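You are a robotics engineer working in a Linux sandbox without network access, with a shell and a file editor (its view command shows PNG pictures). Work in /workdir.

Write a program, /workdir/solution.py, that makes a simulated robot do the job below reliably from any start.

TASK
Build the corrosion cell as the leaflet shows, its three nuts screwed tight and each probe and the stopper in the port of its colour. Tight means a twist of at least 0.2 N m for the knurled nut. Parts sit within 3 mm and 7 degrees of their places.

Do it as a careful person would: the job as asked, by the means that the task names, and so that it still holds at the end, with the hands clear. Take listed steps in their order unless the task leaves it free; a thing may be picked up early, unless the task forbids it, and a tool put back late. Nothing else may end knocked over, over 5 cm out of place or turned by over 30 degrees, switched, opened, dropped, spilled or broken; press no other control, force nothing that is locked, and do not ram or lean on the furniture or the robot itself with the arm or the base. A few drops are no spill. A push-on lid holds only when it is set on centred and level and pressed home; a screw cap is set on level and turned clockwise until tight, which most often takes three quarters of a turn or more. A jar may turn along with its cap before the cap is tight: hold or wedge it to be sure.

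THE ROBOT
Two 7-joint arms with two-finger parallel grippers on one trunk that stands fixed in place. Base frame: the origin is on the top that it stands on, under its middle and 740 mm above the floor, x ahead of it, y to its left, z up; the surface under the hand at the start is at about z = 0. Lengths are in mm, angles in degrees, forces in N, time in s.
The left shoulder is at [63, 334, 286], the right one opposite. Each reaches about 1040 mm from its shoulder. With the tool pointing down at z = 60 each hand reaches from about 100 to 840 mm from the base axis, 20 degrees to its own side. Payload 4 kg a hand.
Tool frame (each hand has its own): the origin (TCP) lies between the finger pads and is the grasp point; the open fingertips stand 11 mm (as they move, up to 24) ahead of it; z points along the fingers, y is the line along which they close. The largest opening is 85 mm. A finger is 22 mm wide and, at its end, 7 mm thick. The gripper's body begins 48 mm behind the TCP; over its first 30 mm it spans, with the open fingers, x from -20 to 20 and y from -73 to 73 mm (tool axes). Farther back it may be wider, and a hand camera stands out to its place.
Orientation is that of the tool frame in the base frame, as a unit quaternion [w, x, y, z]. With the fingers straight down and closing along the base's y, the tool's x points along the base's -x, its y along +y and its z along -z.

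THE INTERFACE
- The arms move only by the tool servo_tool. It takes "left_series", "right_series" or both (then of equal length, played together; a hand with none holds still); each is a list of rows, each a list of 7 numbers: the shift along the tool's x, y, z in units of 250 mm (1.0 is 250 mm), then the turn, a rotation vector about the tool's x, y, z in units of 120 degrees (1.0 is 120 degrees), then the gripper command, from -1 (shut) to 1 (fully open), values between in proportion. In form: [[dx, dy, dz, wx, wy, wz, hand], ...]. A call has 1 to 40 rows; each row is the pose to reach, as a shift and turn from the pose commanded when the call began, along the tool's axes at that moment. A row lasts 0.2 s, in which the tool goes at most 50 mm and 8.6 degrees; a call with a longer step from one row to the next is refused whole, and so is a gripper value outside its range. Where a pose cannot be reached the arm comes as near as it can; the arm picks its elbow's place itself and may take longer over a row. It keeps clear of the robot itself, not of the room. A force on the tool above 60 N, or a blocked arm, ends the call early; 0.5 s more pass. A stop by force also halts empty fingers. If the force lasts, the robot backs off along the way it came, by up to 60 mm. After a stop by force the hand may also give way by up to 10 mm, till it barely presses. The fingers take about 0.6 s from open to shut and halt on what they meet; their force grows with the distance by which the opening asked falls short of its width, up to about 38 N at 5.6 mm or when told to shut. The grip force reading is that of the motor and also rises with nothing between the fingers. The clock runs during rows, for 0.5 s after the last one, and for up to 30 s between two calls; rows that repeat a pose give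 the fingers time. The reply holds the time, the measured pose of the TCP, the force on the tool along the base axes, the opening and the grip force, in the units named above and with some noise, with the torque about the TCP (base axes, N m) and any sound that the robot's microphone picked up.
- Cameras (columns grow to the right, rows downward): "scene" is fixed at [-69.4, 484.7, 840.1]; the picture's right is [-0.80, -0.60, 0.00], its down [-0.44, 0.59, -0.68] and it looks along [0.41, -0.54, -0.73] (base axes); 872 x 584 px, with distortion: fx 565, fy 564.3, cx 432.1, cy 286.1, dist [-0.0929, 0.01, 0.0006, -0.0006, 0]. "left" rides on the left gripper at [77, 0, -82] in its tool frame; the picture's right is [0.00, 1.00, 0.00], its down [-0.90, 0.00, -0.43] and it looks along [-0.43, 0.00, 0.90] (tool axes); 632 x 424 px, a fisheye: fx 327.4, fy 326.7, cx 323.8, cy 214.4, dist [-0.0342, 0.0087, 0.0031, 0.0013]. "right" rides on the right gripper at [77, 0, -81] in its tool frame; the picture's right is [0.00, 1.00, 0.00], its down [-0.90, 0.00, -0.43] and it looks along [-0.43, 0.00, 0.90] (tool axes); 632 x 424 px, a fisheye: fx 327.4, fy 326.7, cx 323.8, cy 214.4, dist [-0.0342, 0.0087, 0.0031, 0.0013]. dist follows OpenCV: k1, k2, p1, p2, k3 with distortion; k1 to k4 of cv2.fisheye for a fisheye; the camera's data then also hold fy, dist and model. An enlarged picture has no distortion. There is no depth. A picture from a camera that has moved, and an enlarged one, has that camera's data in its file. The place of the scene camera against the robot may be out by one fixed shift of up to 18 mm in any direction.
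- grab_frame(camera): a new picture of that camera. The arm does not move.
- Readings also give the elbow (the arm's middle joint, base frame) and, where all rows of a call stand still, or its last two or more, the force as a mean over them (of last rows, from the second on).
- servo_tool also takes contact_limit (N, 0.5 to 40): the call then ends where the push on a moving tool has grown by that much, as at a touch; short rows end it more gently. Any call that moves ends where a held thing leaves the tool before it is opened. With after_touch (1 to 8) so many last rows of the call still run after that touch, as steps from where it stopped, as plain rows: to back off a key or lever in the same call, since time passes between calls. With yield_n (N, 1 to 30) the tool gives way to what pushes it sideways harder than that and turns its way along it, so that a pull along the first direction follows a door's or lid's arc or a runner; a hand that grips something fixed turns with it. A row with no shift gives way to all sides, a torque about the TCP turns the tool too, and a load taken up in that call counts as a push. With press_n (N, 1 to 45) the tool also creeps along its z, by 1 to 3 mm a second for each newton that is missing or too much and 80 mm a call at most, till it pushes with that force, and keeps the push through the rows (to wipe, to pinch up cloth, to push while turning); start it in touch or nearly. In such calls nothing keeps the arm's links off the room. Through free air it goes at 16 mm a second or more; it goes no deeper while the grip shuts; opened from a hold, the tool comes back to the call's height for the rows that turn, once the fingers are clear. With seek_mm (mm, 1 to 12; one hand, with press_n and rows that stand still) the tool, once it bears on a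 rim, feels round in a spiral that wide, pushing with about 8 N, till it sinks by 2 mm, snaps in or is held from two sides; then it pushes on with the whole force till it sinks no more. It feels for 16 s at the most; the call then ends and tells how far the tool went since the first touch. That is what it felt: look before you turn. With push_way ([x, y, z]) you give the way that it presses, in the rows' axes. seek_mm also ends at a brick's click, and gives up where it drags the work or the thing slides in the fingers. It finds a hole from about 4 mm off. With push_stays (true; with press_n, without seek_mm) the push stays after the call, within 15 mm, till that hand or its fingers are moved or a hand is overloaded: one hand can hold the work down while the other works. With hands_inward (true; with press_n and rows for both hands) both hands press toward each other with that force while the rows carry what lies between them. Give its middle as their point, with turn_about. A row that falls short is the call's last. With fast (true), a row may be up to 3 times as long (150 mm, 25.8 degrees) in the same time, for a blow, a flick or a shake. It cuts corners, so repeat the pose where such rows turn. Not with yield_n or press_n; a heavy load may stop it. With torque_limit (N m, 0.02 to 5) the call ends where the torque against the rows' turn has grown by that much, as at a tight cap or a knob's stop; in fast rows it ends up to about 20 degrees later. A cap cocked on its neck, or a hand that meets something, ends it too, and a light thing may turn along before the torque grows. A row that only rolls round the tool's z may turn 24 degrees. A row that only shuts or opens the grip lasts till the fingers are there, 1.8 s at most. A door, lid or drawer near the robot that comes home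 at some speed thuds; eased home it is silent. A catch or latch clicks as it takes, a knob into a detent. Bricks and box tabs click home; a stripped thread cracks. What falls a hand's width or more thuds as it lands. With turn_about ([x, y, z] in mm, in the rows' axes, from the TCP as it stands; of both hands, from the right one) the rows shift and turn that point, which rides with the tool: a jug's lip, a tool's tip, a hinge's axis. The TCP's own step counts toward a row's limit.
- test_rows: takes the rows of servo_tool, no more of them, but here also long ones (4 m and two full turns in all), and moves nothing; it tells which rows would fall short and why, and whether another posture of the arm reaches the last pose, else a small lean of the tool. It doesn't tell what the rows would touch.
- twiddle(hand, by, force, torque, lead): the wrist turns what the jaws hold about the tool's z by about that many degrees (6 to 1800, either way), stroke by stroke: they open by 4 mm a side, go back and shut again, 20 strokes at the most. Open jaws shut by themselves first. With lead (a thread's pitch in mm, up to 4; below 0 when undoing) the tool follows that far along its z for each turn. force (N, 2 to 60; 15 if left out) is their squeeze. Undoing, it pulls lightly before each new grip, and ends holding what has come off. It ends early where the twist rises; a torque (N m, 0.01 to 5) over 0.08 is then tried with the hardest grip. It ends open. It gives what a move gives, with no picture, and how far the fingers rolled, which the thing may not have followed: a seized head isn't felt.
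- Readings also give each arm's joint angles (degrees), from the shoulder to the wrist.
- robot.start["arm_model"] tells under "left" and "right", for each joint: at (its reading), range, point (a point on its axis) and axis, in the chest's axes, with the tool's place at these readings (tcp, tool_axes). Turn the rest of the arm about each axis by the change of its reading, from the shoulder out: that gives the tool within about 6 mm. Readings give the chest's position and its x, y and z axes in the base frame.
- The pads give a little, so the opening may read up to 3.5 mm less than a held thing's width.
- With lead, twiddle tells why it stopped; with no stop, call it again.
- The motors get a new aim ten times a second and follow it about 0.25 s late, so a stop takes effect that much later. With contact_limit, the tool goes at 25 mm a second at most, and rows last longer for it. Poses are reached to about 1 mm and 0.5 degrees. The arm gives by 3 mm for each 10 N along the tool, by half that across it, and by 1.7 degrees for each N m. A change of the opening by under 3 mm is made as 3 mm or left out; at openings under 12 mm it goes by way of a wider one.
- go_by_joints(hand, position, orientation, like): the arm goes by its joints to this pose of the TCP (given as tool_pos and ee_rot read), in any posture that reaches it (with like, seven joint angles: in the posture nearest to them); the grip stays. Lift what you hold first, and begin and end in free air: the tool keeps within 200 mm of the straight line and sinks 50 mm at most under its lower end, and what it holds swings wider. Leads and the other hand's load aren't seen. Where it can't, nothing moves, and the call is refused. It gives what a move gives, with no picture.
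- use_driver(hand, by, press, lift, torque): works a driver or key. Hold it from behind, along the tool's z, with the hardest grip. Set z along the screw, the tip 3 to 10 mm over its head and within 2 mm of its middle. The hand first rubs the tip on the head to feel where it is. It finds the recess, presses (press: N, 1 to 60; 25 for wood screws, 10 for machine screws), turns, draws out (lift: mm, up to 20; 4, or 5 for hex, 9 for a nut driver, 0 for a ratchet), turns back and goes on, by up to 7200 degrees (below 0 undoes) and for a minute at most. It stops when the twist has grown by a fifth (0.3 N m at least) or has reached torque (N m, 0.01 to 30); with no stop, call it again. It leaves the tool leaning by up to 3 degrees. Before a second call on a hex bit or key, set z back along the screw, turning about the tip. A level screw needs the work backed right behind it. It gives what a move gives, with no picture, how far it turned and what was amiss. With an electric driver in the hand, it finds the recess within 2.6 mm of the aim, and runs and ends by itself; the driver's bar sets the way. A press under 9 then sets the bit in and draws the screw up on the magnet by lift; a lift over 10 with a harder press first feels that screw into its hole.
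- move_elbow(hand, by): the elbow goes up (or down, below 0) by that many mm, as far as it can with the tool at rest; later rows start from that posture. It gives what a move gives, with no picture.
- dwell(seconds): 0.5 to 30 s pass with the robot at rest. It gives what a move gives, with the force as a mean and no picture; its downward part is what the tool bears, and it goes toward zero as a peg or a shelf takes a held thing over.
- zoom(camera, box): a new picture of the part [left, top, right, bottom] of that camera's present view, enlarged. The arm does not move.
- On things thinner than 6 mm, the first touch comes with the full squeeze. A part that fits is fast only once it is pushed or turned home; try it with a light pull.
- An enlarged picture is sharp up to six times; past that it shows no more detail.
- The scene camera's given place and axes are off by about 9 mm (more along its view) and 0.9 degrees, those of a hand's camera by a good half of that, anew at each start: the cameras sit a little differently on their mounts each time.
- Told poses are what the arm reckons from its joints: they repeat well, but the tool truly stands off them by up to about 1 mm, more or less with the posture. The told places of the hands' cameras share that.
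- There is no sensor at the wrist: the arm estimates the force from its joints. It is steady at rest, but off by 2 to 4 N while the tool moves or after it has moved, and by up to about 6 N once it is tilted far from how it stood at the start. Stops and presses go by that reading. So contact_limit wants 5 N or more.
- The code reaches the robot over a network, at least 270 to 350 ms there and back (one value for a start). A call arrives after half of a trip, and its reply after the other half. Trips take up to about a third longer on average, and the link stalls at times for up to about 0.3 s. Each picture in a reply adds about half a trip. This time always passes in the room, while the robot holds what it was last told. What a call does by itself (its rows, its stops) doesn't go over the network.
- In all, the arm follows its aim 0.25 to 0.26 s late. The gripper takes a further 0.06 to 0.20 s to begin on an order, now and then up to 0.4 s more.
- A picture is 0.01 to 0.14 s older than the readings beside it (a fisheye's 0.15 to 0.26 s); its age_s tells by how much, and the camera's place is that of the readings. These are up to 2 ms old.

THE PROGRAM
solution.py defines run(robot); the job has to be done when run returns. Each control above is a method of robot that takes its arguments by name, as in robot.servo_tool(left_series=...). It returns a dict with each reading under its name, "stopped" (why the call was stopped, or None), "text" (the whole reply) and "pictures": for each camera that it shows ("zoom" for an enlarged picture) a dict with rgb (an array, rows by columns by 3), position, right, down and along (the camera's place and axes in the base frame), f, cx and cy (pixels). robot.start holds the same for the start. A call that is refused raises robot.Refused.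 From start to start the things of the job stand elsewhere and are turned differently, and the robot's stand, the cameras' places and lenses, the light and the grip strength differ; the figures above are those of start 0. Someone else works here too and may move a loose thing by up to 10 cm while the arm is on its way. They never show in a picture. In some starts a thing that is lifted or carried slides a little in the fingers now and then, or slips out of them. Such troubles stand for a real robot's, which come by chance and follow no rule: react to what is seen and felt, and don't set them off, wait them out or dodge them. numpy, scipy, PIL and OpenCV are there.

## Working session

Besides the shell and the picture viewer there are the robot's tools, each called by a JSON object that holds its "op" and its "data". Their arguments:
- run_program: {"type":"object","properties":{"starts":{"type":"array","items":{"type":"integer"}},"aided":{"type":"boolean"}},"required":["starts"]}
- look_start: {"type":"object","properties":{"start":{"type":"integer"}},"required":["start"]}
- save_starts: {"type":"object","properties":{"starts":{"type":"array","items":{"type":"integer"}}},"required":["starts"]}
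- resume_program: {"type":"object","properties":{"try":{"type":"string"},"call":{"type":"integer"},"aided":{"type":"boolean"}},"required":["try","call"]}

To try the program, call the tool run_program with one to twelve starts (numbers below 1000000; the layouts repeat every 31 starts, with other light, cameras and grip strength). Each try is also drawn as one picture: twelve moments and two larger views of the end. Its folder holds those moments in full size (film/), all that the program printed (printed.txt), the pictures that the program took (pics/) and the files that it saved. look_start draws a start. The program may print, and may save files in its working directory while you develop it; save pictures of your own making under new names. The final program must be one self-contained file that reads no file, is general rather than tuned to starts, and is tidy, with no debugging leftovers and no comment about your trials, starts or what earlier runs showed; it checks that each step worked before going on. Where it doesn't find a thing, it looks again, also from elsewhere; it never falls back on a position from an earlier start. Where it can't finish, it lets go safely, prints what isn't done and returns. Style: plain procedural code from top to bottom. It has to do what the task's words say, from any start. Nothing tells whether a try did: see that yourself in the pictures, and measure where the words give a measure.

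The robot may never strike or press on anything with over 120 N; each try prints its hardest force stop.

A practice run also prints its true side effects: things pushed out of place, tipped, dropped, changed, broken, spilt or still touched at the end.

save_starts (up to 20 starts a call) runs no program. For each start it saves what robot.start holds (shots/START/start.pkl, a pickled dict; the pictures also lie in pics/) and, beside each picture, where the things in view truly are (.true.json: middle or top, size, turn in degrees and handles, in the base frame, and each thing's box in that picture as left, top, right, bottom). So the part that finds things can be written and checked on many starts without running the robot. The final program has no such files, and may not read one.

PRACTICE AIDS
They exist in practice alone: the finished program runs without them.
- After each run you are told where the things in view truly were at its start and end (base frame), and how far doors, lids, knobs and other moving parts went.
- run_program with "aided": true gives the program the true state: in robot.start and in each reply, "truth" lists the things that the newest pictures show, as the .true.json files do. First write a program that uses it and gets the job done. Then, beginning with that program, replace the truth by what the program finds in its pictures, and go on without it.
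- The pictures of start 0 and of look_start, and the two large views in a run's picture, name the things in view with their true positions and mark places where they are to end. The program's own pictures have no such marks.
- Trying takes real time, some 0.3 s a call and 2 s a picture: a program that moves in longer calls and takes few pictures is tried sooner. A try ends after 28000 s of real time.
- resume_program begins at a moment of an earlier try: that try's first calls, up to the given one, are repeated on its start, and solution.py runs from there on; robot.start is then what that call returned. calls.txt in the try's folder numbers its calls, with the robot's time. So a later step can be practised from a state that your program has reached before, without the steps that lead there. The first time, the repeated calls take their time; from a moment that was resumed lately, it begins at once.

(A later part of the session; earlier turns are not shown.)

{"op": "run_program", "data": {"starts": [248,250,251,253,255,258,260,262,263,265,266,267], "aided": true}}

```text
start 248: the program ran to its end; ended at 2336 s after 957 calls; force stops 0; side effects: ec lid was dropped, not set down; ec nut2 was dropped, not set down; ec nut1 was dropped, not set down; ec tube was dropped, not set down; ec sample was dropped, not set down; picture: runs/047_start248/film.png
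truly, at the start (base frame, mm): cell base middle [326.0, -121.0, 61.0], turned 25.0 degrees; polished sample disc middle [212.0, 123.0, 7.0], turned 100.0 degrees; masking cap middle [154.0, -48.0, 6.0], turned -12.0 degrees; cell tube middle [312.0, 328.0, 40.0], turned 136.0 degrees; cell lid middle [358.0, 111.0, 15.0], turned -6.0 degrees; graphite electrode middle [408.0, -304.0, 84.0], turned -168.0 degrees; graphite electrode middle [378.0, -413.0, 84.0], turned -168.0 degrees; gas tube middle [368.0, -364.0, 82.0], turned -168.0 degrees; temperature probe middle [429.0, -402.0, 88.0], turned -168.0 degrees; port stopper middle [357.0, -315.0, 105.0], turned -168.0 degrees; reference electrode middle [419.0, -353.0, 72.0], turned -168.0 degrees; knurled nut middle [115.0, -154.0, 8.0], turned -13.0 degrees; knurled nut middle [254.0, -298.0, 8.0], turned 35.0 degrees; knurled nut middle [145.0, -401.0, 8.0], turned 45.0 degrees; electrode holder middle [393.0, -359.0, 50.0], turned -78.0 degrees; leaflet middle [609.0, -209.0, 133.0], turned -89.0 degrees
truly, at the end (base frame, mm): cell base middle [326.0, -121.0, 61.0], turned 25.0 degrees; masking cap middle [325.0, -121.0, 25.0], turned 65.0 degrees; cell tube middle [325.0, -120.0, 54.0], turned 79.0 degrees; cell lid middle [321.0, -113.0, 109.0], turned 25.0 degrees; graphite electrode middle [408.0, -304.0, 84.0], turned -168.0 degrees; graphite electrode middle [378.0, -413.0, 84.0], turned -168.0 degrees; gas tube middle [368.0, -364.0, 82.0], turned -168.0 degrees; temperature probe middle [429.0, -402.0, 88.0], turned -168.0 degrees; port stopper middle [357.0, -315.0, 105.0], turned -168.0 degrees; reference electrode middle [419.0, -353.0, 72.0], turned -168.0 degrees; knurled nut middle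 [394.0, -115.0, 118.0], turned -126.0 degrees; knurled nut middle [297.0, -58.0, 118.0], turned 50.0 degrees; knurled nut middle [276.0, -170.0, 118.0], turned 132.0 degrees; leaflet middle [609.0, -209.0, 133.0], turned -89.0 degrees; electrode holder middle [393.0, -359.0, 50.0], turned -78.0 degrees; steel coupon middle [308.0, -865.0, 116.0], turned -89.0 degrees
disc route: found [261.0, 19.0, 20.0] 90 0.74 true [([261.0, 19.0, 20.0], 90)]; ok disc 272
cap route: found [238.0, -84.0, 21.0] 0 0.88 true [([239.0, -84.0, 20.0], 0)]; ok cap 183
tube route: found [290.0, 223.0, 40.0] 0 0.38 true [([291.0, 223.0, 40.0], 0)]; ok tube 179
lid route: found [356.0, 82.0, 15.0] 0 0.96 true [([357.0, 91.0, 15.0], 0)]; ok lid 195
first nut route: found [248.0, -294.0, 8.0] 0 0.90 true [([247.0, -294.0, 8.0], 0)]; ok first nut 179
second nut route: found [379.0, 71.0, 8.0] 180 0.77 true [([379.0, 71.0, 8.0], 180)]; ok second nut 387
third nut route: found [377.0, -121.0, 108.0] 0 0.66 true [([376.0, -121.0, 112.0], 180)]; found [377.0, -121.0, 108.0] 0 0.65 true [([376.0, -121.0, 112.0], 180)]; found [402.0, 143.0, 8.0] 180 0.76 true []; ok third nut 776

start 250: the program ran to its end; ended at 2322 s after 997 calls; force stops 0; side effects: ec nut0 was dropped, not set down; ec sample was dropped, not set down; ec tube was dropped, not set down; ec nut1 was dropped, not set down; ec lid was dropped, not set down; ec nut2 was dropped, not set down; picture: runs/047_start250/film.png
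truly, at the start (base frame, mm): cell base middle [203.0, 45.0, 61.0], turned -90.0 degrees; polished sample disc middle [202.0, 376.0, 7.0], turned 137.0 degrees; masking cap middle [291.0, 333.0, 6.0], turned -64.0 degrees; cell tube middle [171.0, 219.0, 40.0], turned -18.0 degrees; cell lid middle [487.0, 277.0, 15.0], turned 114.0 degrees; graphite electrode middle [340.0, -142.0, 84.0], turned 152.0 degrees; graphite electrode middle [247.0, -206.0, 84.0], turned 152.0 degrees; gas tube middle [271.0, -162.0, 82.0], turned 152.0 degrees; temperature probe middle [294.0, -230.0, 88.0], turned 152.0 degrees; port stopper middle [294.0, -118.0, 105.0], turned 152.0 degrees; reference electrode middle [317.0, -186.0, 72.0], turned 152.0 degrees; knurled nut middle [367.0, 14.0, 8.0], turned 41.0 degrees; knurled nut middle [453.0, -151.0, 8.0], turned 129.0 degrees; knurled nut middle [166.0, -73.0, 8.0], turned -97.0 degrees; electrode holder middle [294.0, -174.0, 50.0], turned -118.0 degrees; leaflet middle [604.0, -65.0, 133.0], turned -90.0 degrees
truly, at the end (base frame, mm): cell base middle [203.0, 45.0, 61.0], turned -90.0 degrees; polished sample disc middle [202.0, 45.0, 21.0], turned 7.0 degrees; masking cap middle [202.0, 46.0, 25.0], turned 116.0 degrees; cell tube middle [203.0, 45.0, 54.0], turned -90.0 degrees; cell lid middle [212.0, 45.0, 109.0], turned -90.0 degrees; graphite electrode middle [340.0, -142.0, 84.0], turned 152.0 degrees; graphite electrode middle [247.0, -206.0, 84.0], turned 152.0 degrees; gas tube middle [271.0, -162.0, 82.0], turned 152.0 degrees; temperature probe middle [294.0, -230.0, 88.0], turned 152.0 degrees; port stopper middle [294.0, -118.0, 105.0], turned 152.0 degrees; reference electrode middle [317.0, -186.0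, 72.0], turned 152.0 degrees; knurled nut middle [179.0, -20.0, 118.0], turned 93.0 degrees; knurled nut middle [180.0, 110.0, 118.0], turned 31.0 degrees; knurled nut middle [272.0, 44.0, 118.0], turned 44.0 degrees; electrode holder middle [294.0, -174.0, 50.0], turned -118.0 degrees
disc route: found [312.0, 97.0, 8.0] 1 0.80 true [([311.0, 97.0, 7.0], 0)]; ok disc 274
cap route: found [252.0, 118.0, 21.0] 180 0.90 true [([252.0, 119.0, 20.0], 180)]; ok cap 387
tube route: found [210.0, 78.0, 63.0] 9 0.65 true [([210.0, 79.0, 62.0], 9)]; ok tube 212
lid route: found [371.0, 176.0, 15.0] 0 0.95 true [([365.0, 182.0, 15.0], 0)]; ok lid 203
found [217.0, -90.0, 8.0] 0 0.93 true [([217.0, -90.0, 8.0], 0)]; first nut route: found [468.0, 75.0, 8.0] 180 0.79 true []; ok first nut 456
second nut route: found [329.0, 4.0, 8.0] 180 0.84 true []; ok second nut 304
third nut route: found [341.0, 20.0, 13.0] 90 0.68 true [([341.0, 20.0, 14.0], 90)]; ok third nut 322

start 251: the program ran to its end; ended at 2358 s after 989 calls; force stops 1, the hardest at 60 N; side effects: ec lid was dropped, not set down; ec tube was dropped, not set down; ec sample was dropped, not set down; ec nut0 was dropped, not set down; ec nut1 was dropped, not set down; picture: runs/047_start251/film.png
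truly, at the start (base frame, mm): cell base middle [295.0, -236.0, 61.0], turned -72.0 degrees; polished sample disc middle [261.0, 158.0, 7.0], turned 77.0 degrees; masking cap middle [358.0, 117.0, 6.0], turned 12.0 degrees; cell tube middle [152.0, -1.0, 40.0], turned -7.0 degrees; cell lid middle [536.0, 61.0, 15.0], turned -54.0 degrees; graphite electrode middle [303.0, -404.0, 84.0], turned -170.0 degrees; graphite electrode middle [270.0, -512.0, 84.0], turned -170.0 degrees; gas tube middle [261.0, -463.0, 82.0], turned -170.0 degrees; temperature probe middle [321.0, -503.0, 88.0], turned -170.0 degrees; port stopper middle [252.0, -413.0, 105.0], turned -170.0 degrees; reference electrode middle [312.0, -453.0, 72.0], turned -170.0 degrees; knurled nut middle [98.0, -463.0, 8.0], turned 102.0 degrees; knurled nut middle [440.0, -338.0, 8.0], turned 79.0 degrees; knurled nut middle [93.0, -220.0, 8.0], turned -69.0 degrees; electrode holder middle [286.0, -458.0, 50.0], turned -80.0 degrees; leaflet middle [601.0, -324.0, 133.0], turned -90.0 degrees
truly, at the end (base frame, mm): cell base middle [295.0, -236.0, 61.0], turned -72.0 degrees; polished sample disc middle [295.0, -236.0, 21.0], turned 62.0 degrees; masking cap middle [295.0, -236.0, 25.0], turned 19.0 degrees; cell tube middle [295.0, -237.0, 54.0], turned 16.0 degrees; cell lid middle [303.0, -233.0, 109.0], turned -72.0 degrees; graphite electrode middle [303.0, -404.0, 84.0], turned -170.0 degrees; graphite electrode middle [270.0, -512.0, 84.0], turned -170.0 degrees; gas tube middle [261.0, -463.0, 82.0], turned -170.0 degrees; temperature probe middle [321.0, -503.0, 88.0], turned -170.0 degrees; port stopper middle [252.0, -413.0, 105.0], turned -170.0 degrees; reference electrode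 middle [312.0, -453.0, 72.0], turned -170.0 degrees; knurled nut middle [310.0, -15.0, 14.0], turned -90.0 degrees; knurled nut middle [361.0, -214.0, 118.0], turned -127.0 degrees; knurled nut middle [93.0, -220.0, 8.0], turned -69.0 degrees; electrode holder middle [286.0, -458.0, 50.0], turned -80.0 degrees
disc route: found [276.0, 2.0, 7.0] 0 0.81 true [([276.0, 2.0, 7.0], 0)]; ok disc 208
cap route: found [327.0, -39.0, 6.0] 0 0.94 true [([326.0, -39.0, 6.0], 0)]; ok cap 171
tube route: found [161.0, -134.0, 40.0] 0 0.53 true [([161.0, -133.0, 40.0], 0)]; ok tube 163
lid route: found [389.0, -116.0, 24.0] 6 0.96 true [([397.0, -112.0, 23.0], 7)]; found [466.0, 164.0, 15.0] 0 0.97 true [([472.0, 170.0, 15.0], 0)]; ok lid 353
first nut route: found [487.0, -245.0, 8.0] 180 0.82 true [([487.0, -245.0, 8.0], 180)]; ok first nut 488
second nut route: found [232.0, -141.0, 8.0] 180 0.74 true [([232.0, -141.0, 8.0], 180)]; found [440.0, 152.0, 8.0] 180 0.79 true [([440.0, 152.0, 8.0], 180)]; found [507.0, 93.0, 13.0] 90 0.66 true [([506.0, 93.0, 14.0], 90)]; FAILED second nut clock

start 253: the program ran to its end; ended at 2387 s after 1046 calls; force stops 0; side effects: ec lid was dropped, not set down; ec nut2 was dropped, not set down; ec tube was dropped, not set down; ec sample was dropped, not set down; picture: runs/047_start253/film.png
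truly, at the start (base frame, mm): cell base middle [296.0, 93.0, 61.0], turned -89.0 degrees; polished sample disc middle [362.0, 513.0, 7.0], turned 15.0 degrees; masking cap middle [242.0, 495.0, 6.0], turned 146.0 degrees; cell tube middle [43.0, 150.0, 40.0], turned 179.0 degrees; cell lid middle [505.0, 346.0, 15.0], turned 108.0 degrees; graphite electrode middle [344.0, -56.0, 84.0], turned -177.0 degrees; graphite electrode middle [297.0, -158.0, 84.0], turned -177.0 degrees; gas tube middle [295.0, -108.0, 82.0], turned -177.0 degrees; temperature probe middle [349.0, -156.0, 88.0], turned -177.0 degrees; port stopper middle [292.0, -58.0, 105.0], turned -177.0 degrees; reference electrode middle [347.0, -106.0, 72.0], turned -177.0 degrees; knurled nut middle [219.0, -221.0, 8.0], turned 27.0 degrees; knurled nut middle [442.0, 38.0, 8.0], turned 91.0 degrees; knurled nut middle [194.0, -58.0, 8.0], turned -141.0 degrees; leaflet middle [595.0, -74.0, 133.0], turned -87.0 degrees; electrode holder middle [321.0, -107.0, 50.0], turned -87.0 degrees
truly, at the end (base frame, mm): cell base middle [296.0, 93.0, 61.0], turned -89.0 degrees; masking cap middle [297.0, 92.0, 25.0], turned -124.0 degrees; cell tube middle [297.0, 92.0, 54.0], turned 93.0 degrees; cell lid middle [305.0, 93.0, 109.0], turned -89.0 degrees; graphite electrode middle [344.0, -56.0, 84.0], turned -177.0 degrees; graphite electrode middle [297.0, -158.0, 84.0], turned -177.0 degrees; gas tube middle [295.0, -108.0, 82.0], turned -177.0 degrees; temperature probe middle [349.0, -156.0, 88.0], turned -177.0 degrees; port stopper middle [292.0, -58.0, 105.0], turned -177.0 degrees; reference electrode middle [347.0, -106.0, 72.0], turned -177.0 degrees; knurled nut middle [219.0, -221.0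, 8.0], turned 27.0 degrees; knurled nut middle [272.0, 157.0, 118.0], turned 42.0 degrees; knurled nut middle [365.0, 93.0, 118.0], turned -5.0 degrees; steel coupon middle [309.0, -665.0, 116.0], turned -89.0 degrees; steel coupon middle [370.0, -664.0, 116.0], turned -91.0 degrees; electrode holder middle [321.0, -107.0, 50.0], turned -87.0 degrees
disc route: found [324.0, 304.0, 7.0] 0 0.72 true [([324.0, 304.0, 7.0], 0)]; ok disc 188
cap route: found [310.0, 241.0, 6.0] 180 0.95 true [([311.0, 240.0, 6.0], 180)]; found [311.0, 280.0, 26.0] 90 0.76 true [([311.0, 280.0, 26.0], 90)]; found [94.0, -146.0, 6.0] 0 0.94 true [([94.0, -147.0, 6.0], 0)]; ok cap 676
tube route: found [198.0, 97.0, 52.0] 14 0.60 true [([198.0, 97.0, 52.0], 14)]; ok tube 222
lid route: found [499.0, 339.0, 15.0] 0 0.98 true [([491.0, 337.0, 15.0], 0)]; ok lid 193
found [115.0, -89.0, 8.0] 0 0.88 true [([114.0, -90.0, 8.0], 0)]; first nut route: found [207.0, -47.0, 8.0] 180 0.79 true [([207.0, -48.0, 8.0], 180)]; found [-10.0, -124.0, 8.0] 180 0.76 true []; found [8.0, -131.0, 8.0] 180 0.82 true []; ok first nut 797
second nut route: found [332.0, 119.0, 113.0] 0 0.78 true [([332.0, 118.0, 112.0], 0)]; ok second nut 154

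start 255: the program ran to its end; ended at 2578 s after 1060 calls; force stops 0; side effects: ec nut0 on the floor; ec nut0 was dropped, not set down; ec nut1 was dropped, not set down; ec tube was dropped, not set down; ec lid was dropped, not set down; ec sample was dropped, not set down; picture: runs/047_start255/film.png
truly, at the start (base frame, mm): cell base middle [341.0, 172.0, 61.0], turned 155.0 degrees; polished sample disc middle [126.0, 410.0, 7.0], turned -115.0 degrees; masking cap middle [291.0, 446.0, 6.0], turned 26.0 degrees; cell tube middle [59.0, 137.0, 40.0], turned 75.0 degrees; cell lid middle [522.0, 450.0, 15.0], turned 53.0 degrees; graphite electrode middle [316.0, -64.0, 84.0], turned -166.0 degrees; graphite electrode middle [289.0, -174.0, 84.0], turned -166.0 degrees; gas tube middle [277.0, -125.0, 82.0], turned -166.0 degrees; temperature probe middle [340.0, -162.0, 88.0], turned -166.0 degrees; port stopper middle [266.0, -77.0, 105.0], turned -166.0 degrees; reference electrode middle [328.0, -113.0, 72.0], turned -166.0 degrees; knurled nut middle [438.0, -37.0, 8.0], turned 63.0 degrees; knurled nut middle [174.0, -9.0, 8.0], turned -77.0 degrees; knurled nut middle [129.0, -129.0, 8.0], turned -100.0 degrees; leaflet middle [588.0, -28.0, 133.0], turned -84.0 degrees; electrode holder middle [303.0, -119.0, 50.0], turned -76.0 degrees
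truly, at the end (base frame, mm): cell base middle [341.0, 172.0, 61.0], turned 155.0 degrees; polished sample disc middle [340.0, 172.0, 21.0], turned -45.0 degrees; masking cap middle [333.0, 173.0, 29.0], turned 177.0 degrees; cell tube middle [341.0, 172.0, 54.0], turned -14.0 degrees; cell lid middle [338.0, 165.0, 109.0], turned 155.0 degrees; graphite electrode middle [316.0, -64.0, 84.0], turned -166.0 degrees; graphite electrode middle [289.0, -174.0, 84.0], turned -166.0 degrees; gas tube middle [277.0, -125.0, 82.0], turned -166.0 degrees; temperature probe middle [340.0, -162.0, 88.0], turned -166.0 degrees; port stopper middle [266.0, -77.0, 105.0], turned -166.0 degrees; reference electrode middle [328.0, -113.0, 72.0], turned -166.0 degrees; knurled nut middle [311.0, 110.0, 118.0], turned -18.0 degrees; knurled nut middle [129.0, -129.0, 8.0], turned -100.0 degrees; steel coupon middle [309.0, -665.0, 116.0], turned -89.0 degrees; steel coupon middle [370.0, -664.0, 116.0], turned -91.0 degrees; steel coupon middle [249.0, -664.0, 116.0], turned -89.0 degrees
disc route: found [327.0, 243.0, 26.0] 12 0.72 true [([326.0, 242.0, 25.0], 12)]; ok disc 316
found [350.0, 458.0, 6.0] 0 0.93 true [([350.0, 457.0, 6.0], 0)]; cap route: found [330.0, 329.0, 6.0] 180 0.94 true []; found [430.0, -121.0, 26.0] 90 0.90 true [([430.0, -122.0, 26.0], 90)]; ok cap 528
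tube route: found [239.0, 164.0, 51.0] 12 0.65 true [([239.0, 164.0, 51.0], 12)]; ok tube 220
lid route: found [433.0, 304.0, 22.0] 5 0.96 true [([424.0, 303.0, 23.0], 5)]; ok lid 265
first nut route: found [239.0, 37.0, 8.0] 180 0.81 true []; ok first nut 369
second nut route: FAILED second nut the second nut is nowhere to be seen

start 258: the program ran to its end; ended at 977 s after 430 calls; force stops 0; side effects: none; picture: runs/047_start258/film.png
truly, at the start (base frame, mm): cell base middle [279.0, -41.0, 61.0], turned 176.0 degrees; polished sample disc middle [42.0, 202.0, 7.0], turned -112.0 degrees; masking cap middle [282.0, 282.0, 6.0], turned -135.0 degrees; cell tube middle [228.0, 165.0, 40.0], turned 12.0 degrees; cell lid middle [429.0, 209.0, 15.0], turned -90.0 degrees; graphite electrode middle [250.0, -224.0, 84.0], turned -161.0 degrees; graphite electrode middle [233.0, -336.0, 84.0], turned -161.0 degrees; gas tube middle [217.0, -288.0, 82.0], turned -161.0 degrees; temperature probe middle [283.0, -319.0, 88.0], turned -161.0 degrees; port stopper middle [201.0, -241.0, 105.0], turned -161.0 degrees; reference electrode middle [266.0, -272.0, 72.0], turned -161.0 degrees; knurled nut middle [126.0, -87.0, 8.0], turned -40.0 degrees; knurled nut middle [442.0, -72.0, 8.0], turned -98.0 degrees; knurled nut middle [453.0, -212.0, 8.0], turned -118.0 degrees; electrode holder middle [242.0, -280.0, 50.0], turned -71.0 degrees; leaflet middle [604.0, -115.0, 133.0], turned -90.0 degrees
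truly, at the end (base frame, mm): cell base middle [279.0, -41.0, 61.0], turned 176.0 degrees; masking cap middle [282.0, 282.0, 6.0], turned -135.0 degrees; cell tube middle [228.0, 165.0, 40.0], turned 12.0 degrees; cell lid middle [429.0, 209.0, 15.0], turned -90.0 degrees; graphite electrode middle [250.0, -224.0, 84.0], turned -161.0 degrees; graphite electrode middle [233.0, -336.0, 84.0], turned -161.0 degrees; gas tube middle [217.0, -289.0, 82.0], turned -161.0 degrees; temperature probe middle [283.0, -319.0, 88.0], turned -161.0 degrees; port stopper middle [201.0, -241.0, 105.0], turned -161.0 degrees; reference electrode middle [266.0, -272.0, 72.0], turned -161.0 degrees; knurled nut middle [126.0, -87.0, 8.0], turned -40.0 degrees; knurled nut middle [442.0, -72.0, 8.0], turned -98.0 degrees; knurled nut middle [453.0, -212.0, 8.0], turned -118.0 degrees; steel coupon middle [308.0, -765.0, 116.0], turned -89.0 degrees; steel coupon middle [370.0, -764.0, 116.0], turned -91.0 degrees; steel coupon middle [249.0, -764.0, 116.0], turned -89.0 degrees
disc route: found [-96.0, 27.0, 20.0] 90 0.59 true [([746.0, -701.0, -232.0], 0)]; FAILED disc clock

start 260: the program ran to its end; ended at 2312 s after 991 calls; force stops 0; side effects: ec tube was dropped, not set down; ec lid was dropped, not set down; ec nut0 was dropped, not set down; ec nut2 was dropped, not set down; picture: runs/047_start260/film.png
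truly, at the start (base frame, mm): cell base middle [306.0, -40.0, 61.0], turned -88.0 degrees; polished sample disc middle [112.0, 190.0, 7.0], turned -14.0 degrees; masking cap middle [326.0, 364.0, 6.0], turned -119.0 degrees; cell tube middle [300.0, 150.0, 40.0], turned 99.0 degrees; cell lid middle [500.0, 252.0, 15.0], turned 3.0 degrees; graphite electrode middle [302.0, -225.0, 84.0], turned -176.0 degrees; graphite electrode middle [257.0, -329.0, 84.0], turned -176.0 degrees; gas tube middle [253.0, -279.0, 82.0], turned -176.0 degrees; temperature probe middle [309.0, -325.0, 88.0], turned -176.0 degrees; port stopper middle [250.0, -229.0, 105.0], turned -176.0 degrees; reference electrode middle [305.0, -275.0, 72.0], turned -176.0 degrees; knurled nut middle [80.0, -11.0, 8.0], turned 157.0 degrees; knurled nut middle [175.0, -49.0, 8.0], turned 15.0 degrees; knurled nut middle [386.0, -259.0, 8.0], turned -59.0 degrees; electrode holder middle [279.0, -277.0, 50.0], turned -86.0 degrees; leaflet middle [594.0, -69.0, 133.0], turned -88.0 degrees
truly, at the end (base frame, mm): cell base middle [306.0, -40.0, 61.0], turned -88.0 degrees; masking cap middle [305.0, -39.0, 25.0], turned -143.0 degrees; cell tube middle [306.0, -40.0, 54.0], turned 72.0 degrees; cell lid middle [314.0, -40.0, 109.0], turned -88.0 degrees; graphite electrode middle [302.0, -225.0, 84.0], turned -176.0 degrees; graphite electrode middle [257.0, -329.0, 84.0], turned -176.0 degrees; gas tube middle [253.0, -279.0, 82.0], turned -176.0 degrees; temperature probe middle [275.0, -20.0, 92.0], turned -178.0 degrees; port stopper middle [-9.0, -60.0, 9.0], turned 89.0 degrees; reference electrode middle [305.0, -275.0, 72.0], turned -176.0 degrees; knurled nut middle [284.0, -106.0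, 118.0], turned -12.0 degrees; knurled nut middle [280.0, 24.0, 118.0], turned 117.0 degrees; knurled nut middle [375.0, -38.0, 118.0], turned 1.0 degrees; electrode holder middle [279.0, -277.0, 50.0], turned -86.0 degrees; steel coupon middle [308.0, -765.0, 116.0], turned -89.0 degrees; steel coupon middle [370.0, -764.0, 116.0], turned -91.0 degrees
disc route: found [249.0, 25.0, 21.0] 0 0.87 true [([249.0, 25.0, 21.0], 0)]; found [134.0, 131.0, 7.0] 0 0.83 true [([134.0, 131.0, 7.0], 0)]; ok disc 364
cap route: found [324.0, 251.0, 6.0] 0 0.95 true [([324.0, 251.0, 6.0], 0)]; ok cap 167
tube route: found [279.0, -9.0, 63.0] 10 0.67 true [([279.0, -9.0, 63.0], 10)]; ok tube 219
lid route: found [405.0, 199.0, 15.0] 0 0.97 true [([408.0, 207.0, 15.0], 0)]; ok lid 182
first nut route: found [387.0, -199.0, 8.0] 0 0.90 true [([388.0, -199.0, 8.0], 0)]; ok first nut 162
second nut route: found [242.0, -4.0, 113.0] 0 0.79 true [([242.0, -4.0, 112.0], 0)]; found [244.0, -4.0, 113.0] 0 0.83 true [([244.0, -4.0, 112.0], 0)]; ok second nut 273
third nut route: found [307.0, 61.0, 8.0] 180 0.78 true []; found [307.0, 74.0, 8.0] 180 0.78 true [([308.0, 74.0, 8.0], 180)]; ok third nut 492
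port stopper route: found [-1.0, -60.0, 10.0] 89 0.80 true [([-9.0, -60.0, 9.0], 90)]; FAILED port stopper no grip reaches the port stopper
temperature probe route: found [423.0, -205.0, 8.0] 90 0.67 true [([409.0, -225.0, 9.0], 90)]; ok temperature probe 161

start 262: the program ran to its end; ended at 2407 s after 1012 calls; force stops 0; side effects: ec nut1 was dropped, not set down; ec sample was dropped, not set down; ec tube was dropped, not set down; ec lid was dropped, not set down; ec nut0 was dropped, not set down; picture: runs/047_start262/film.png
truly, at the start (base frame, mm): cell base middle [277.0, -112.0, 61.0], turned 7.0 degrees; polished sample disc middle [119.0, 202.0, 7.0], turned 41.0 degrees; masking cap middle [199.0, 203.0, 6.0], turned -114.0 degrees; cell tube middle [124.0, 74.0, 40.0], turned 7.0 degrees; cell lid middle [373.0, 123.0, 15.0], turned -104.0 degrees; graphite electrode middle [363.0, -347.0, 84.0], turned 180.0 degrees; graphite electrode middle [311.0, -447.0, 84.0], turned 180.0 degrees; gas tube middle [311.0, -397.0, 82.0], turned 180.0 degrees; temperature probe middle [363.0, -447.0, 88.0], turned 180.0 degrees; port stopper middle [311.0, -347.0, 105.0], turned 180.0 degrees; reference electrode middle [363.0, -397.0, 72.0], turned 180.0 degrees; knurled nut middle [446.0, -398.0, 8.0], turned 94.0 degrees; knurled nut middle [214.0, -360.0, 8.0], turned -14.0 degrees; knurled nut middle [141.0, -214.0, 8.0], turned 68.0 degrees; electrode holder middle [337.0, -397.0, 50.0], turned -90.0 degrees; leaflet middle [612.0, -222.0, 133.0], turned -91.0 degrees
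truly, at the end (base frame, mm): cell base middle [277.0, -112.0, 61.0], turned 7.0 degrees; masking cap middle [277.0, -112.0, 25.0], turned 61.0 degrees; cell tube middle [277.0, -112.0, 54.0], turned -143.0 degrees; cell lid middle [276.0, -104.0, 109.0], turned 7.0 degrees; graphite electrode middle [363.0, -347.0, 84.0], turned 180.0 degrees; graphite electrode middle [311.0, -447.0, 84.0], turned 180.0 degrees; gas tube middle [311.0, -397.0, 82.0], turned 180.0 degrees; temperature probe middle [363.0, -447.0, 88.0], turned 180.0 degrees; port stopper middle [311.0, -347.0, 105.0], turned 180.0 degrees; reference electrode middle [363.0, -397.0, 72.0], turned 180.0 degrees; knurled nut middle [215.0, -143.0, 118.0], turned 80.0 degrees; knurled nut middle [269.0, -44.0, 118.0], turned -147.0 degrees; knurled nut middle [141.0, -214.0, 8.0], turned 68.0 degrees; electrode holder middle [337.0, -397.0, 50.0], turned -90.0 degrees; leaflet middle [612.0, -222.0, 133.0], turned -91.0 degrees; steel coupon middle [309.0, -865.0, 116.0], turned -89.0 degrees
disc route: found [157.0, 168.0, 7.0] 0 0.83 true [([157.0, 168.0, 7.0], 0)]; ok disc 207
cap route: found [258.0, 77.0, 6.0] 180 0.94 true [([258.0, 77.0, 6.0], 180)]; ok cap 301
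tube route: found [274.0, 17.0, 55.0] 90 0.37 true [([274.0, 17.0, 55.0], 90)]; found [170.0, 169.0, 55.0] 90 0.34 true [([170.0, 169.0, 55.0], 90)]; ok tube 391
lid route: found [354.0, 101.0, 15.0] 0 0.98 true [([362.0, 99.0, 15.0], 0)]; ok lid 203
first nut route: found [325.0, 43.0, 8.0] 180 0.84 true [([325.0, 43.0, 8.0], 180)]; ok first nut 345
second nut route: found [459.0, -351.0, 13.0] 90 0.57 true [([459.0, -351.0, 14.0], 90)]; ok second nut 799

start 263: the program ran to its end; ended at 2506 s after 1011 calls; force stops 0; side effects: ec nut0 was dropped, not set down; ec sample was dropped, not set down; ec tube was dropped, not set down; ec lid was dropped, not set down; picture: runs/047_start263/film.png
truly, at the start (base frame, mm): cell base middle [212.0, 30.0, 61.0], turned 15.0 degrees; polished sample disc middle [328.0, 368.0, 7.0], turned -52.0 degrees; masking cap middle [130.0, 427.0, 6.0], turned 159.0 degrees; cell tube middle [202.0, 233.0, 40.0], turned 163.0 degrees; cell lid middle [505.0, 274.0, 15.0], turned 97.0 degrees; graphite electrode middle [224.0, -181.0, 84.0], turned -156.0 degrees; graphite electrode middle [217.0, -293.0, 84.0], turned -156.0 degrees; gas tube middle [196.0, -248.0, 82.0], turned -156.0 degrees; temperature probe middle [264.0, -272.0, 88.0], turned -156.0 degrees; port stopper middle [176.0, -202.0, 105.0], turned -156.0 degrees; reference electrode middle [244.0, -227.0, 72.0], turned -156.0 degrees; knurled nut middle [355.0, 15.0, 8.0], turned 91.0 degrees; knurled nut middle [433.0, -77.0, 8.0], turned 65.0 degrees; knurled nut middle [341.0, -271.0, 8.0], turned -62.0 degrees; leaflet middle [581.0, -95.0, 133.0], turned -92.0 degrees; electrode holder middle [220.0, -237.0, 50.0], turned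 -66.0 degrees
truly, at the end (base frame, mm): cell base middle [212.0, 30.0, 61.0], turned 15.0 degrees; cell tube middle [212.0, 30.0, 54.0], turned 49.0 degrees; cell lid middle [210.0, 38.0, 109.0], turned 14.0 degrees; graphite electrode middle [224.0, -181.0, 84.0], turned -156.0 degrees; graphite electrode middle [217.0, -293.0, 84.0], turned -156.0 degrees; gas tube middle [196.0, -248.0, 82.0], turned -156.0 degrees; temperature probe middle [264.0, -272.0, 88.0], turned -156.0 degrees; port stopper middle [176.0, -202.0, 105.0], turned -156.0 degrees; reference electrode middle [244.0, -227.0, 72.0], turned -156.0 degrees; knurled nut middle [155.0, -9.0, 118.0], turned 64.0 degrees; knurled nut middle [433.0, -77.0, 8.0], turned 65.0 degrees; knurled nut middle [229.0, 48.0, 118.0], turned -38.0 degrees; electrode holder middle [220.0, -237.0, 50.0], turned -66.0 degrees; steel coupon middle [309.0, -715.0, 116.0], turned -89.0 degrees; steel coupon middle [370.0, -714.0, 116.0], turned -91.0 degrees; steel coupon middle [249.0, -714.0, 116.0], turned -89.0 degrees
disc route: found [349.0, 253.0, 7.0] 0 0.76 true [([349.0, 253.0, 7.0], 0)]; ok disc 200
cap route: found [336.0, 84.0, 6.0] 179 0.94 true []; found [385.0, 141.0, 26.0] 90 0.83 true [([385.0, 141.0, 26.0], 90)]; found [385.0, 141.0, 27.0] 90 0.89 true [([385.0, 141.0, 26.0], 90)]; ok cap 586
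tube route: found [177.0, 124.0, 52.0] 13 0.55 true [([176.0, 124.0, 51.0], 13)]; found [212.0, 129.0, 53.0] 14 0.55 true [([211.0, 130.0, 52.0], 14)]; ok tube 323
lid route: found [364.0, 156.0, 15.0] 0 0.98 true [([356.0, 159.0, 15.0], 0)]; ok lid 182
first nut route: FAILED first nut the first nut is nowhere to be seen
second nut route: found [348.0, 20.0, 8.0] 180 0.79 true [([348.0, 20.0, 8.0], 180)]; ok second nut 292

start 265: the program ran to its end; ended at 2435 s after 1007 calls; force stops 0; side effects: ec nut1 was dropped, not set down; ec sample was dropped, not set down; ec tube was dropped, not set down; ec lid was dropped, not set down; ec nut0 was dropped, not set down; ec nut2 was dropped, not set down; picture: runs/047_start265/film.png
truly, at the start (base frame, mm): cell base middle [308.0, 95.0, 61.0], turned -99.0 degrees; polished sample disc middle [227.0, 461.0, 7.0], turned -123.0 degrees; masking cap middle [354.0, 458.0, 6.0], turned -111.0 degrees; cell tube middle [225.0, 312.0, 40.0], turned 12.0 degrees; cell lid middle [504.0, 349.0, 15.0], turned 10.0 degrees; graphite electrode middle [328.0, -91.0, 84.0], turned -162.0 degrees; graphite electrode middle [310.0, -202.0, 84.0], turned -162.0 degrees; gas tube middle [294.0, -155.0, 82.0], turned -162.0 degrees; temperature probe middle [359.0, -187.0, 88.0], turned -162.0 degrees; port stopper middle [279.0, -107.0, 105.0], turned -162.0 degrees; reference electrode middle [344.0, -139.0, 72.0], turned -162.0 degrees; knurled nut middle [125.0, 42.0, 8.0], turned -130.0 degrees; knurled nut middle [342.0, -342.0, 8.0], turned 9.0 degrees; knurled nut middle [157.0, -88.0, 8.0], turned 13.0 degrees; leaflet middle [587.0, -75.0, 133.0], turned -84.0 degrees; electrode holder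 middle [319.0, -147.0, 50.0], turned -72.0 degrees
truly, at the end (base frame, mm): cell base middle [308.0, 95.0, 61.0], turned -99.0 degrees; masking cap middle [307.0, 96.0, 25.0], turned 26.0 degrees; cell tube middle [308.0, 94.0, 54.0], turned -3.0 degrees; cell lid middle [316.0, 94.0, 109.0], turned -99.0 degrees; graphite electrode middle [328.0, -91.0, 84.0], turned -162.0 degrees; graphite electrode middle [310.0, -202.0, 84.0], turned -162.0 degrees; gas tube middle [294.0, -155.0, 82.0], turned -162.0 degrees; temperature probe middle [359.0, -187.0, 88.0], turned -162.0 degrees; port stopper middle [279.0, -107.0, 105.0], turned -162.0 degrees; reference electrode middle [344.0, -139.0, 72.0], turned -162.0 degrees; knurled nut middle [294.0, 163.0, 118.0], turned 119.0 degrees; knurled nut middle [372.0, -161.0, 19.0], turned 41.0 degrees; knurled nut middle [376.0, 84.0, 118.0], turned 19.0 degrees; steel coupon middle [309.0, -665.0, 116.0], turned -89.0 degrees; steel coupon middle [370.0, -664.0, 116.0], turned -91.0 degrees; steel coupon middle [249.0, -664.0, 116.0], turned -89.0 degrees
disc route: found [338.0, 249.0, 21.0] 90 0.74 true [([338.0, 250.0, 20.0], 90)]; ok disc 359
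cap route: found [286.0, 223.0, 6.0] 0 0.94 true [([285.0, 223.0, 6.0], 0)]; ok cap 173
tube route: found [308.0, 119.0, 60.0] 0 0.62 true [([309.0, 120.0, 60.0], 0)]; ok tube 253
lid route: found [450.0, 274.0, 15.0] 0 0.99 true [([452.0, 282.0, 15.0], 0)]; ok lid 182
first nut route: found [210.0, -114.0, 8.0] 180 0.82 true [([210.0, -114.0, 8.0], 180)]; ok first nut 350
second nut route: found [313.0, 247.0, 15.0] 90 0.75 true [([313.0, 248.0, 14.0], 90)]; ok second nut 290
third nut route: found [378.0, -160.0, 16.0] 76 0.50 true [([372.0, -161.0, 19.0], 39)]; FAILED third nut no grip reaches the third nut

start 266: the program ran to its end; ended at 2319 s after 1000 calls; force stops 0; side effects: ec nut0 was dropped, not set down; ec lid was dropped, not set down; ec sample was dropped, not set down; ec nut2 was dropped, not set down; ec tube was dropped, not set down; picture: runs/047_start266/film.png
truly, at the start (base frame, mm): cell base middle [338.0, -136.0, 61.0], turned 137.0 degrees; polished sample disc middle [115.0, -37.0, 7.0], turned 118.0 degrees; masking cap middle [-55.0, -71.0, 6.0], turned -42.0 degrees; cell tube middle [61.0, -143.0, 40.0], turned 113.0 degrees; cell lid middle [194.0, 108.0, 15.0], turned 79.0 degrees; graphite electrode middle [472.0, -254.0, 84.0], turned -144.0 degrees; graphite electrode middle [488.0, -365.0, 84.0], turned -144.0 degrees; gas tube middle [459.0, -325.0, 82.0], turned -144.0 degrees; temperature probe middle [530.0, -335.0, 88.0], turned -144.0 degrees; port stopper middle [430.0, -284.0, 105.0], turned -144.0 degrees; reference electrode middle [501.0, -295.0, 72.0], turned -144.0 degrees; knurled nut middle [426.0, -451.0, 8.0], turned -132.0 degrees; knurled nut middle [242.0, -264.0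, 8.0], turned -40.0 degrees; knurled nut middle [517.0, -203.0, 8.0], turned -51.0 degrees; leaflet middle [586.0, -40.0, 133.0], turned -47.0 degrees; electrode holder middle [480.0, -310.0, 50.0], turned -54.0 degrees
truly, at the end (base frame, mm): cell base middle [338.0, -136.0, 61.0], turned 137.0 degrees; polished sample disc middle [338.0, -137.0, 21.0], turned -88.0 degrees; masking cap middle [339.0, -137.0, 25.0], turned -40.0 degrees; cell tube middle [337.0, -137.0, 54.0], turned 116.0 degrees; cell lid middle [332.0, -142.0, 109.0], turned 137.0 degrees; graphite electrode middle [472.0, -254.0, 84.0], turned -144.0 degrees; graphite electrode middle [488.0, -365.0, 84.0], turned -144.0 degrees; gas tube middle [459.0, -325.0, 82.0], turned -144.0 degrees; temperature probe middle [530.0, -335.0, 88.0], turned -144.0 degrees; port stopper middle [430.0, -284.0, 105.0], turned -144.0 degrees; reference electrode middle [501.0, -295.0, 72.0], turned -144.0 degrees; knurled nut middle [401.0, -163.0, 118.0], turned 156.0 degrees; knurled nut middle [307.0, -75.0, 118.0], turned 0.0 degrees; knurled nut middle [186.0, 6.0, 14.0], turned 137.0 degrees; leaflet middle [586.0, -40.0, 133.0], turned -47.0 degrees; electrode holder middle [480.0, -310.0, 50.0], turned -54.0 degrees
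disc route: found [216.0, -65.0, 8.0] 1 0.73 true [([217.0, -65.0, 7.0], 180)]; ok disc 254
cap route: found [172.0, -57.0, 6.0] 0 0.93 true [([172.0, -57.0, 6.0], 0)]; ok cap 216
tube route: found [208.0, -135.0, 48.0] 9 0.53 true [([208.0, -136.0, 48.0], 9)]; ok tube 209
lid route: found [243.0, 28.0, 15.0] 0 0.96 true [([235.0, 28.0, 15.0], 0)]; ok lid 194
first nut route: found [491.0, -192.0, 13.0] 90 0.59 true [([492.0, -192.0, 14.0], 90)]; found [198.0, 10.0, 8.0] 180 0.80 true [([198.0, 10.0, 8.0], 180)]; found [185.0, 5.0, 13.0] 90 0.76 true [([186.0, 6.0, 14.0], 90)]; FAILED first nut clock
second nut route: found [372.0, -458.0, 8.0] 180 0.84 true [([373.0, -458.0, 8.0], 180)]; ok second nut 289
third nut route: found [302.0, -92.0, 113.0] 0 0.84 true [([302.0, -92.0, 112.0], 0)]; ok third nut 152

start 267: the program ran to its end; ended at 2712 s after 1137 calls; force stops 0; side effects: ec lid was dropped, not set down; ec nut1 was dropped, not set down; ec nut0 was dropped, not set down; ec tube was dropped, not set down; ec nut2 was dropped, not set down; picture: runs/047_start267/film.png
truly, at the start (base frame, mm): cell base middle [208.0, -32.0, 61.0], turned 24.0 degrees; polished sample disc middle [380.0, 171.0, 7.0], turned -21.0 degrees; masking cap middle [281.0, 355.0, 6.0], turned -34.0 degrees; cell tube middle [205.0, 164.0, 40.0], turned -14.0 degrees; cell lid middle [544.0, 205.0, 15.0], turned 87.0 degrees; graphite electrode middle [444.0, -142.0, 84.0], turned 177.0 degrees; graphite electrode middle [387.0, -239.0, 84.0], turned 177.0 degrees; gas tube middle [390.0, -189.0, 82.0], turned 177.0 degrees; temperature probe middle [439.0, -242.0, 88.0], turned 177.0 degrees; port stopper middle [392.0, -139.0, 105.0],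 turned 177.0 degrees; reference electrode middle [442.0, -192.0, 72.0], turned 177.0 degrees; knurled nut middle [375.0, 106.0, 8.0], turned -26.0 degrees; knurled nut middle [430.0, 10.0, 8.0], turned 140.0 degrees; knurled nut middle [327.0, -416.0, 8.0], turned -48.0 degrees; electrode holder middle [416.0, -190.0, 50.0], turned -93.0 degrees; leaflet middle [593.0, -148.0, 133.0], turned -92.0 degrees
truly, at the end (base frame, mm): cell base middle [208.0, -32.0, 61.0], turned 24.0 degrees; masking cap middle [208.0, -32.0, 25.0], turned 4.0 degrees; cell tube middle [208.0, -33.0, 54.0], turned -123.0 degrees; cell lid middle [204.0, -24.0, 109.0], turned 24.0 degrees; graphite electrode middle [444.0, -142.0, 84.0], turned 177.0 degrees; graphite electrode middle [387.0, -239.0, 84.0], turned 177.0 degrees; gas tube middle [390.0, -189.0, 82.0], turned 177.0 degrees; temperature probe middle [439.0, -242.0, 88.0], turned 177.0 degrees; port stopper middle [284.0, -86.0, 23.0], turned 48.0 degrees; reference electrode middle [442.0, -192.0, 72.0], turned 177.0 degrees; knurled nut middle [158.0, -80.0, 118.0], turned -70.0 degrees; knurled nut middle [276.0, -28.0, 118.0], turned 11.0 degrees; knurled nut middle [180.0, 31.0, 118.0], turned 4.0 degrees; steel coupon middle [309.0, -765.0, 116.0], turned -89.0 degrees; steel coupon middle [370.0, -764.0, 116.0], turned -91.0 degrees; steel coupon middle [249.0, -764.0, 116.0], turned -89.0 degrees
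disc route: found [359.0, 66.0, 7.0] 0 0.70 true [([360.0, 65.0, 7.0], 0)]; ok disc 207
cap route: found [297.0, 174.0, 6.0] 0 0.90 true [([296.0, 174.0, 6.0], 0)]; found [300.0, 121.0, 7.0] 0 0.94 true [([299.0, 120.0, 6.0], 0)]; ok cap 302
tube route: found [217.0, 16.0, 63.0] 9 0.65 true [([216.0, 15.0, 63.0], 10)]; ok tube 206
lid route: found [449.0, 185.0, 15.0] 0 0.96 true [([440.0, 186.0, 15.0], 0)]; ok lid 184
first nut route: found [256.0, -194.0, 8.0] 0 0.86 true [([256.0, -194.0, 8.0], 0)]; found [256.0, -195.0, 8.0] 0 0.84 true [([257.0, -195.0, 8.0], 0)]; ok first nut 272
second nut route: found [352.0, 74.0, 8.0] 0 0.85 true [([352.0, 74.0, 8.0], 0)]; ok second nut 171
third nut route: found [468.0, -26.0, 8.0] 180 0.87 true []; found [430.0, 175.0, 13.0] 90 0.76 true [([430.0, 174.0, 14.0], 90)]; found [430.0, 174.0, 15.0] 90 0.76 true [([430.0, 174.0, 14.0], 90)]; ok third nut 597
port stopper route: found [277.0, -80.0, 22.0] 90 0.49 true [([284.0, -86.0, 23.0], 90)]; FAILED port stopper no grip reaches the port stopper
```

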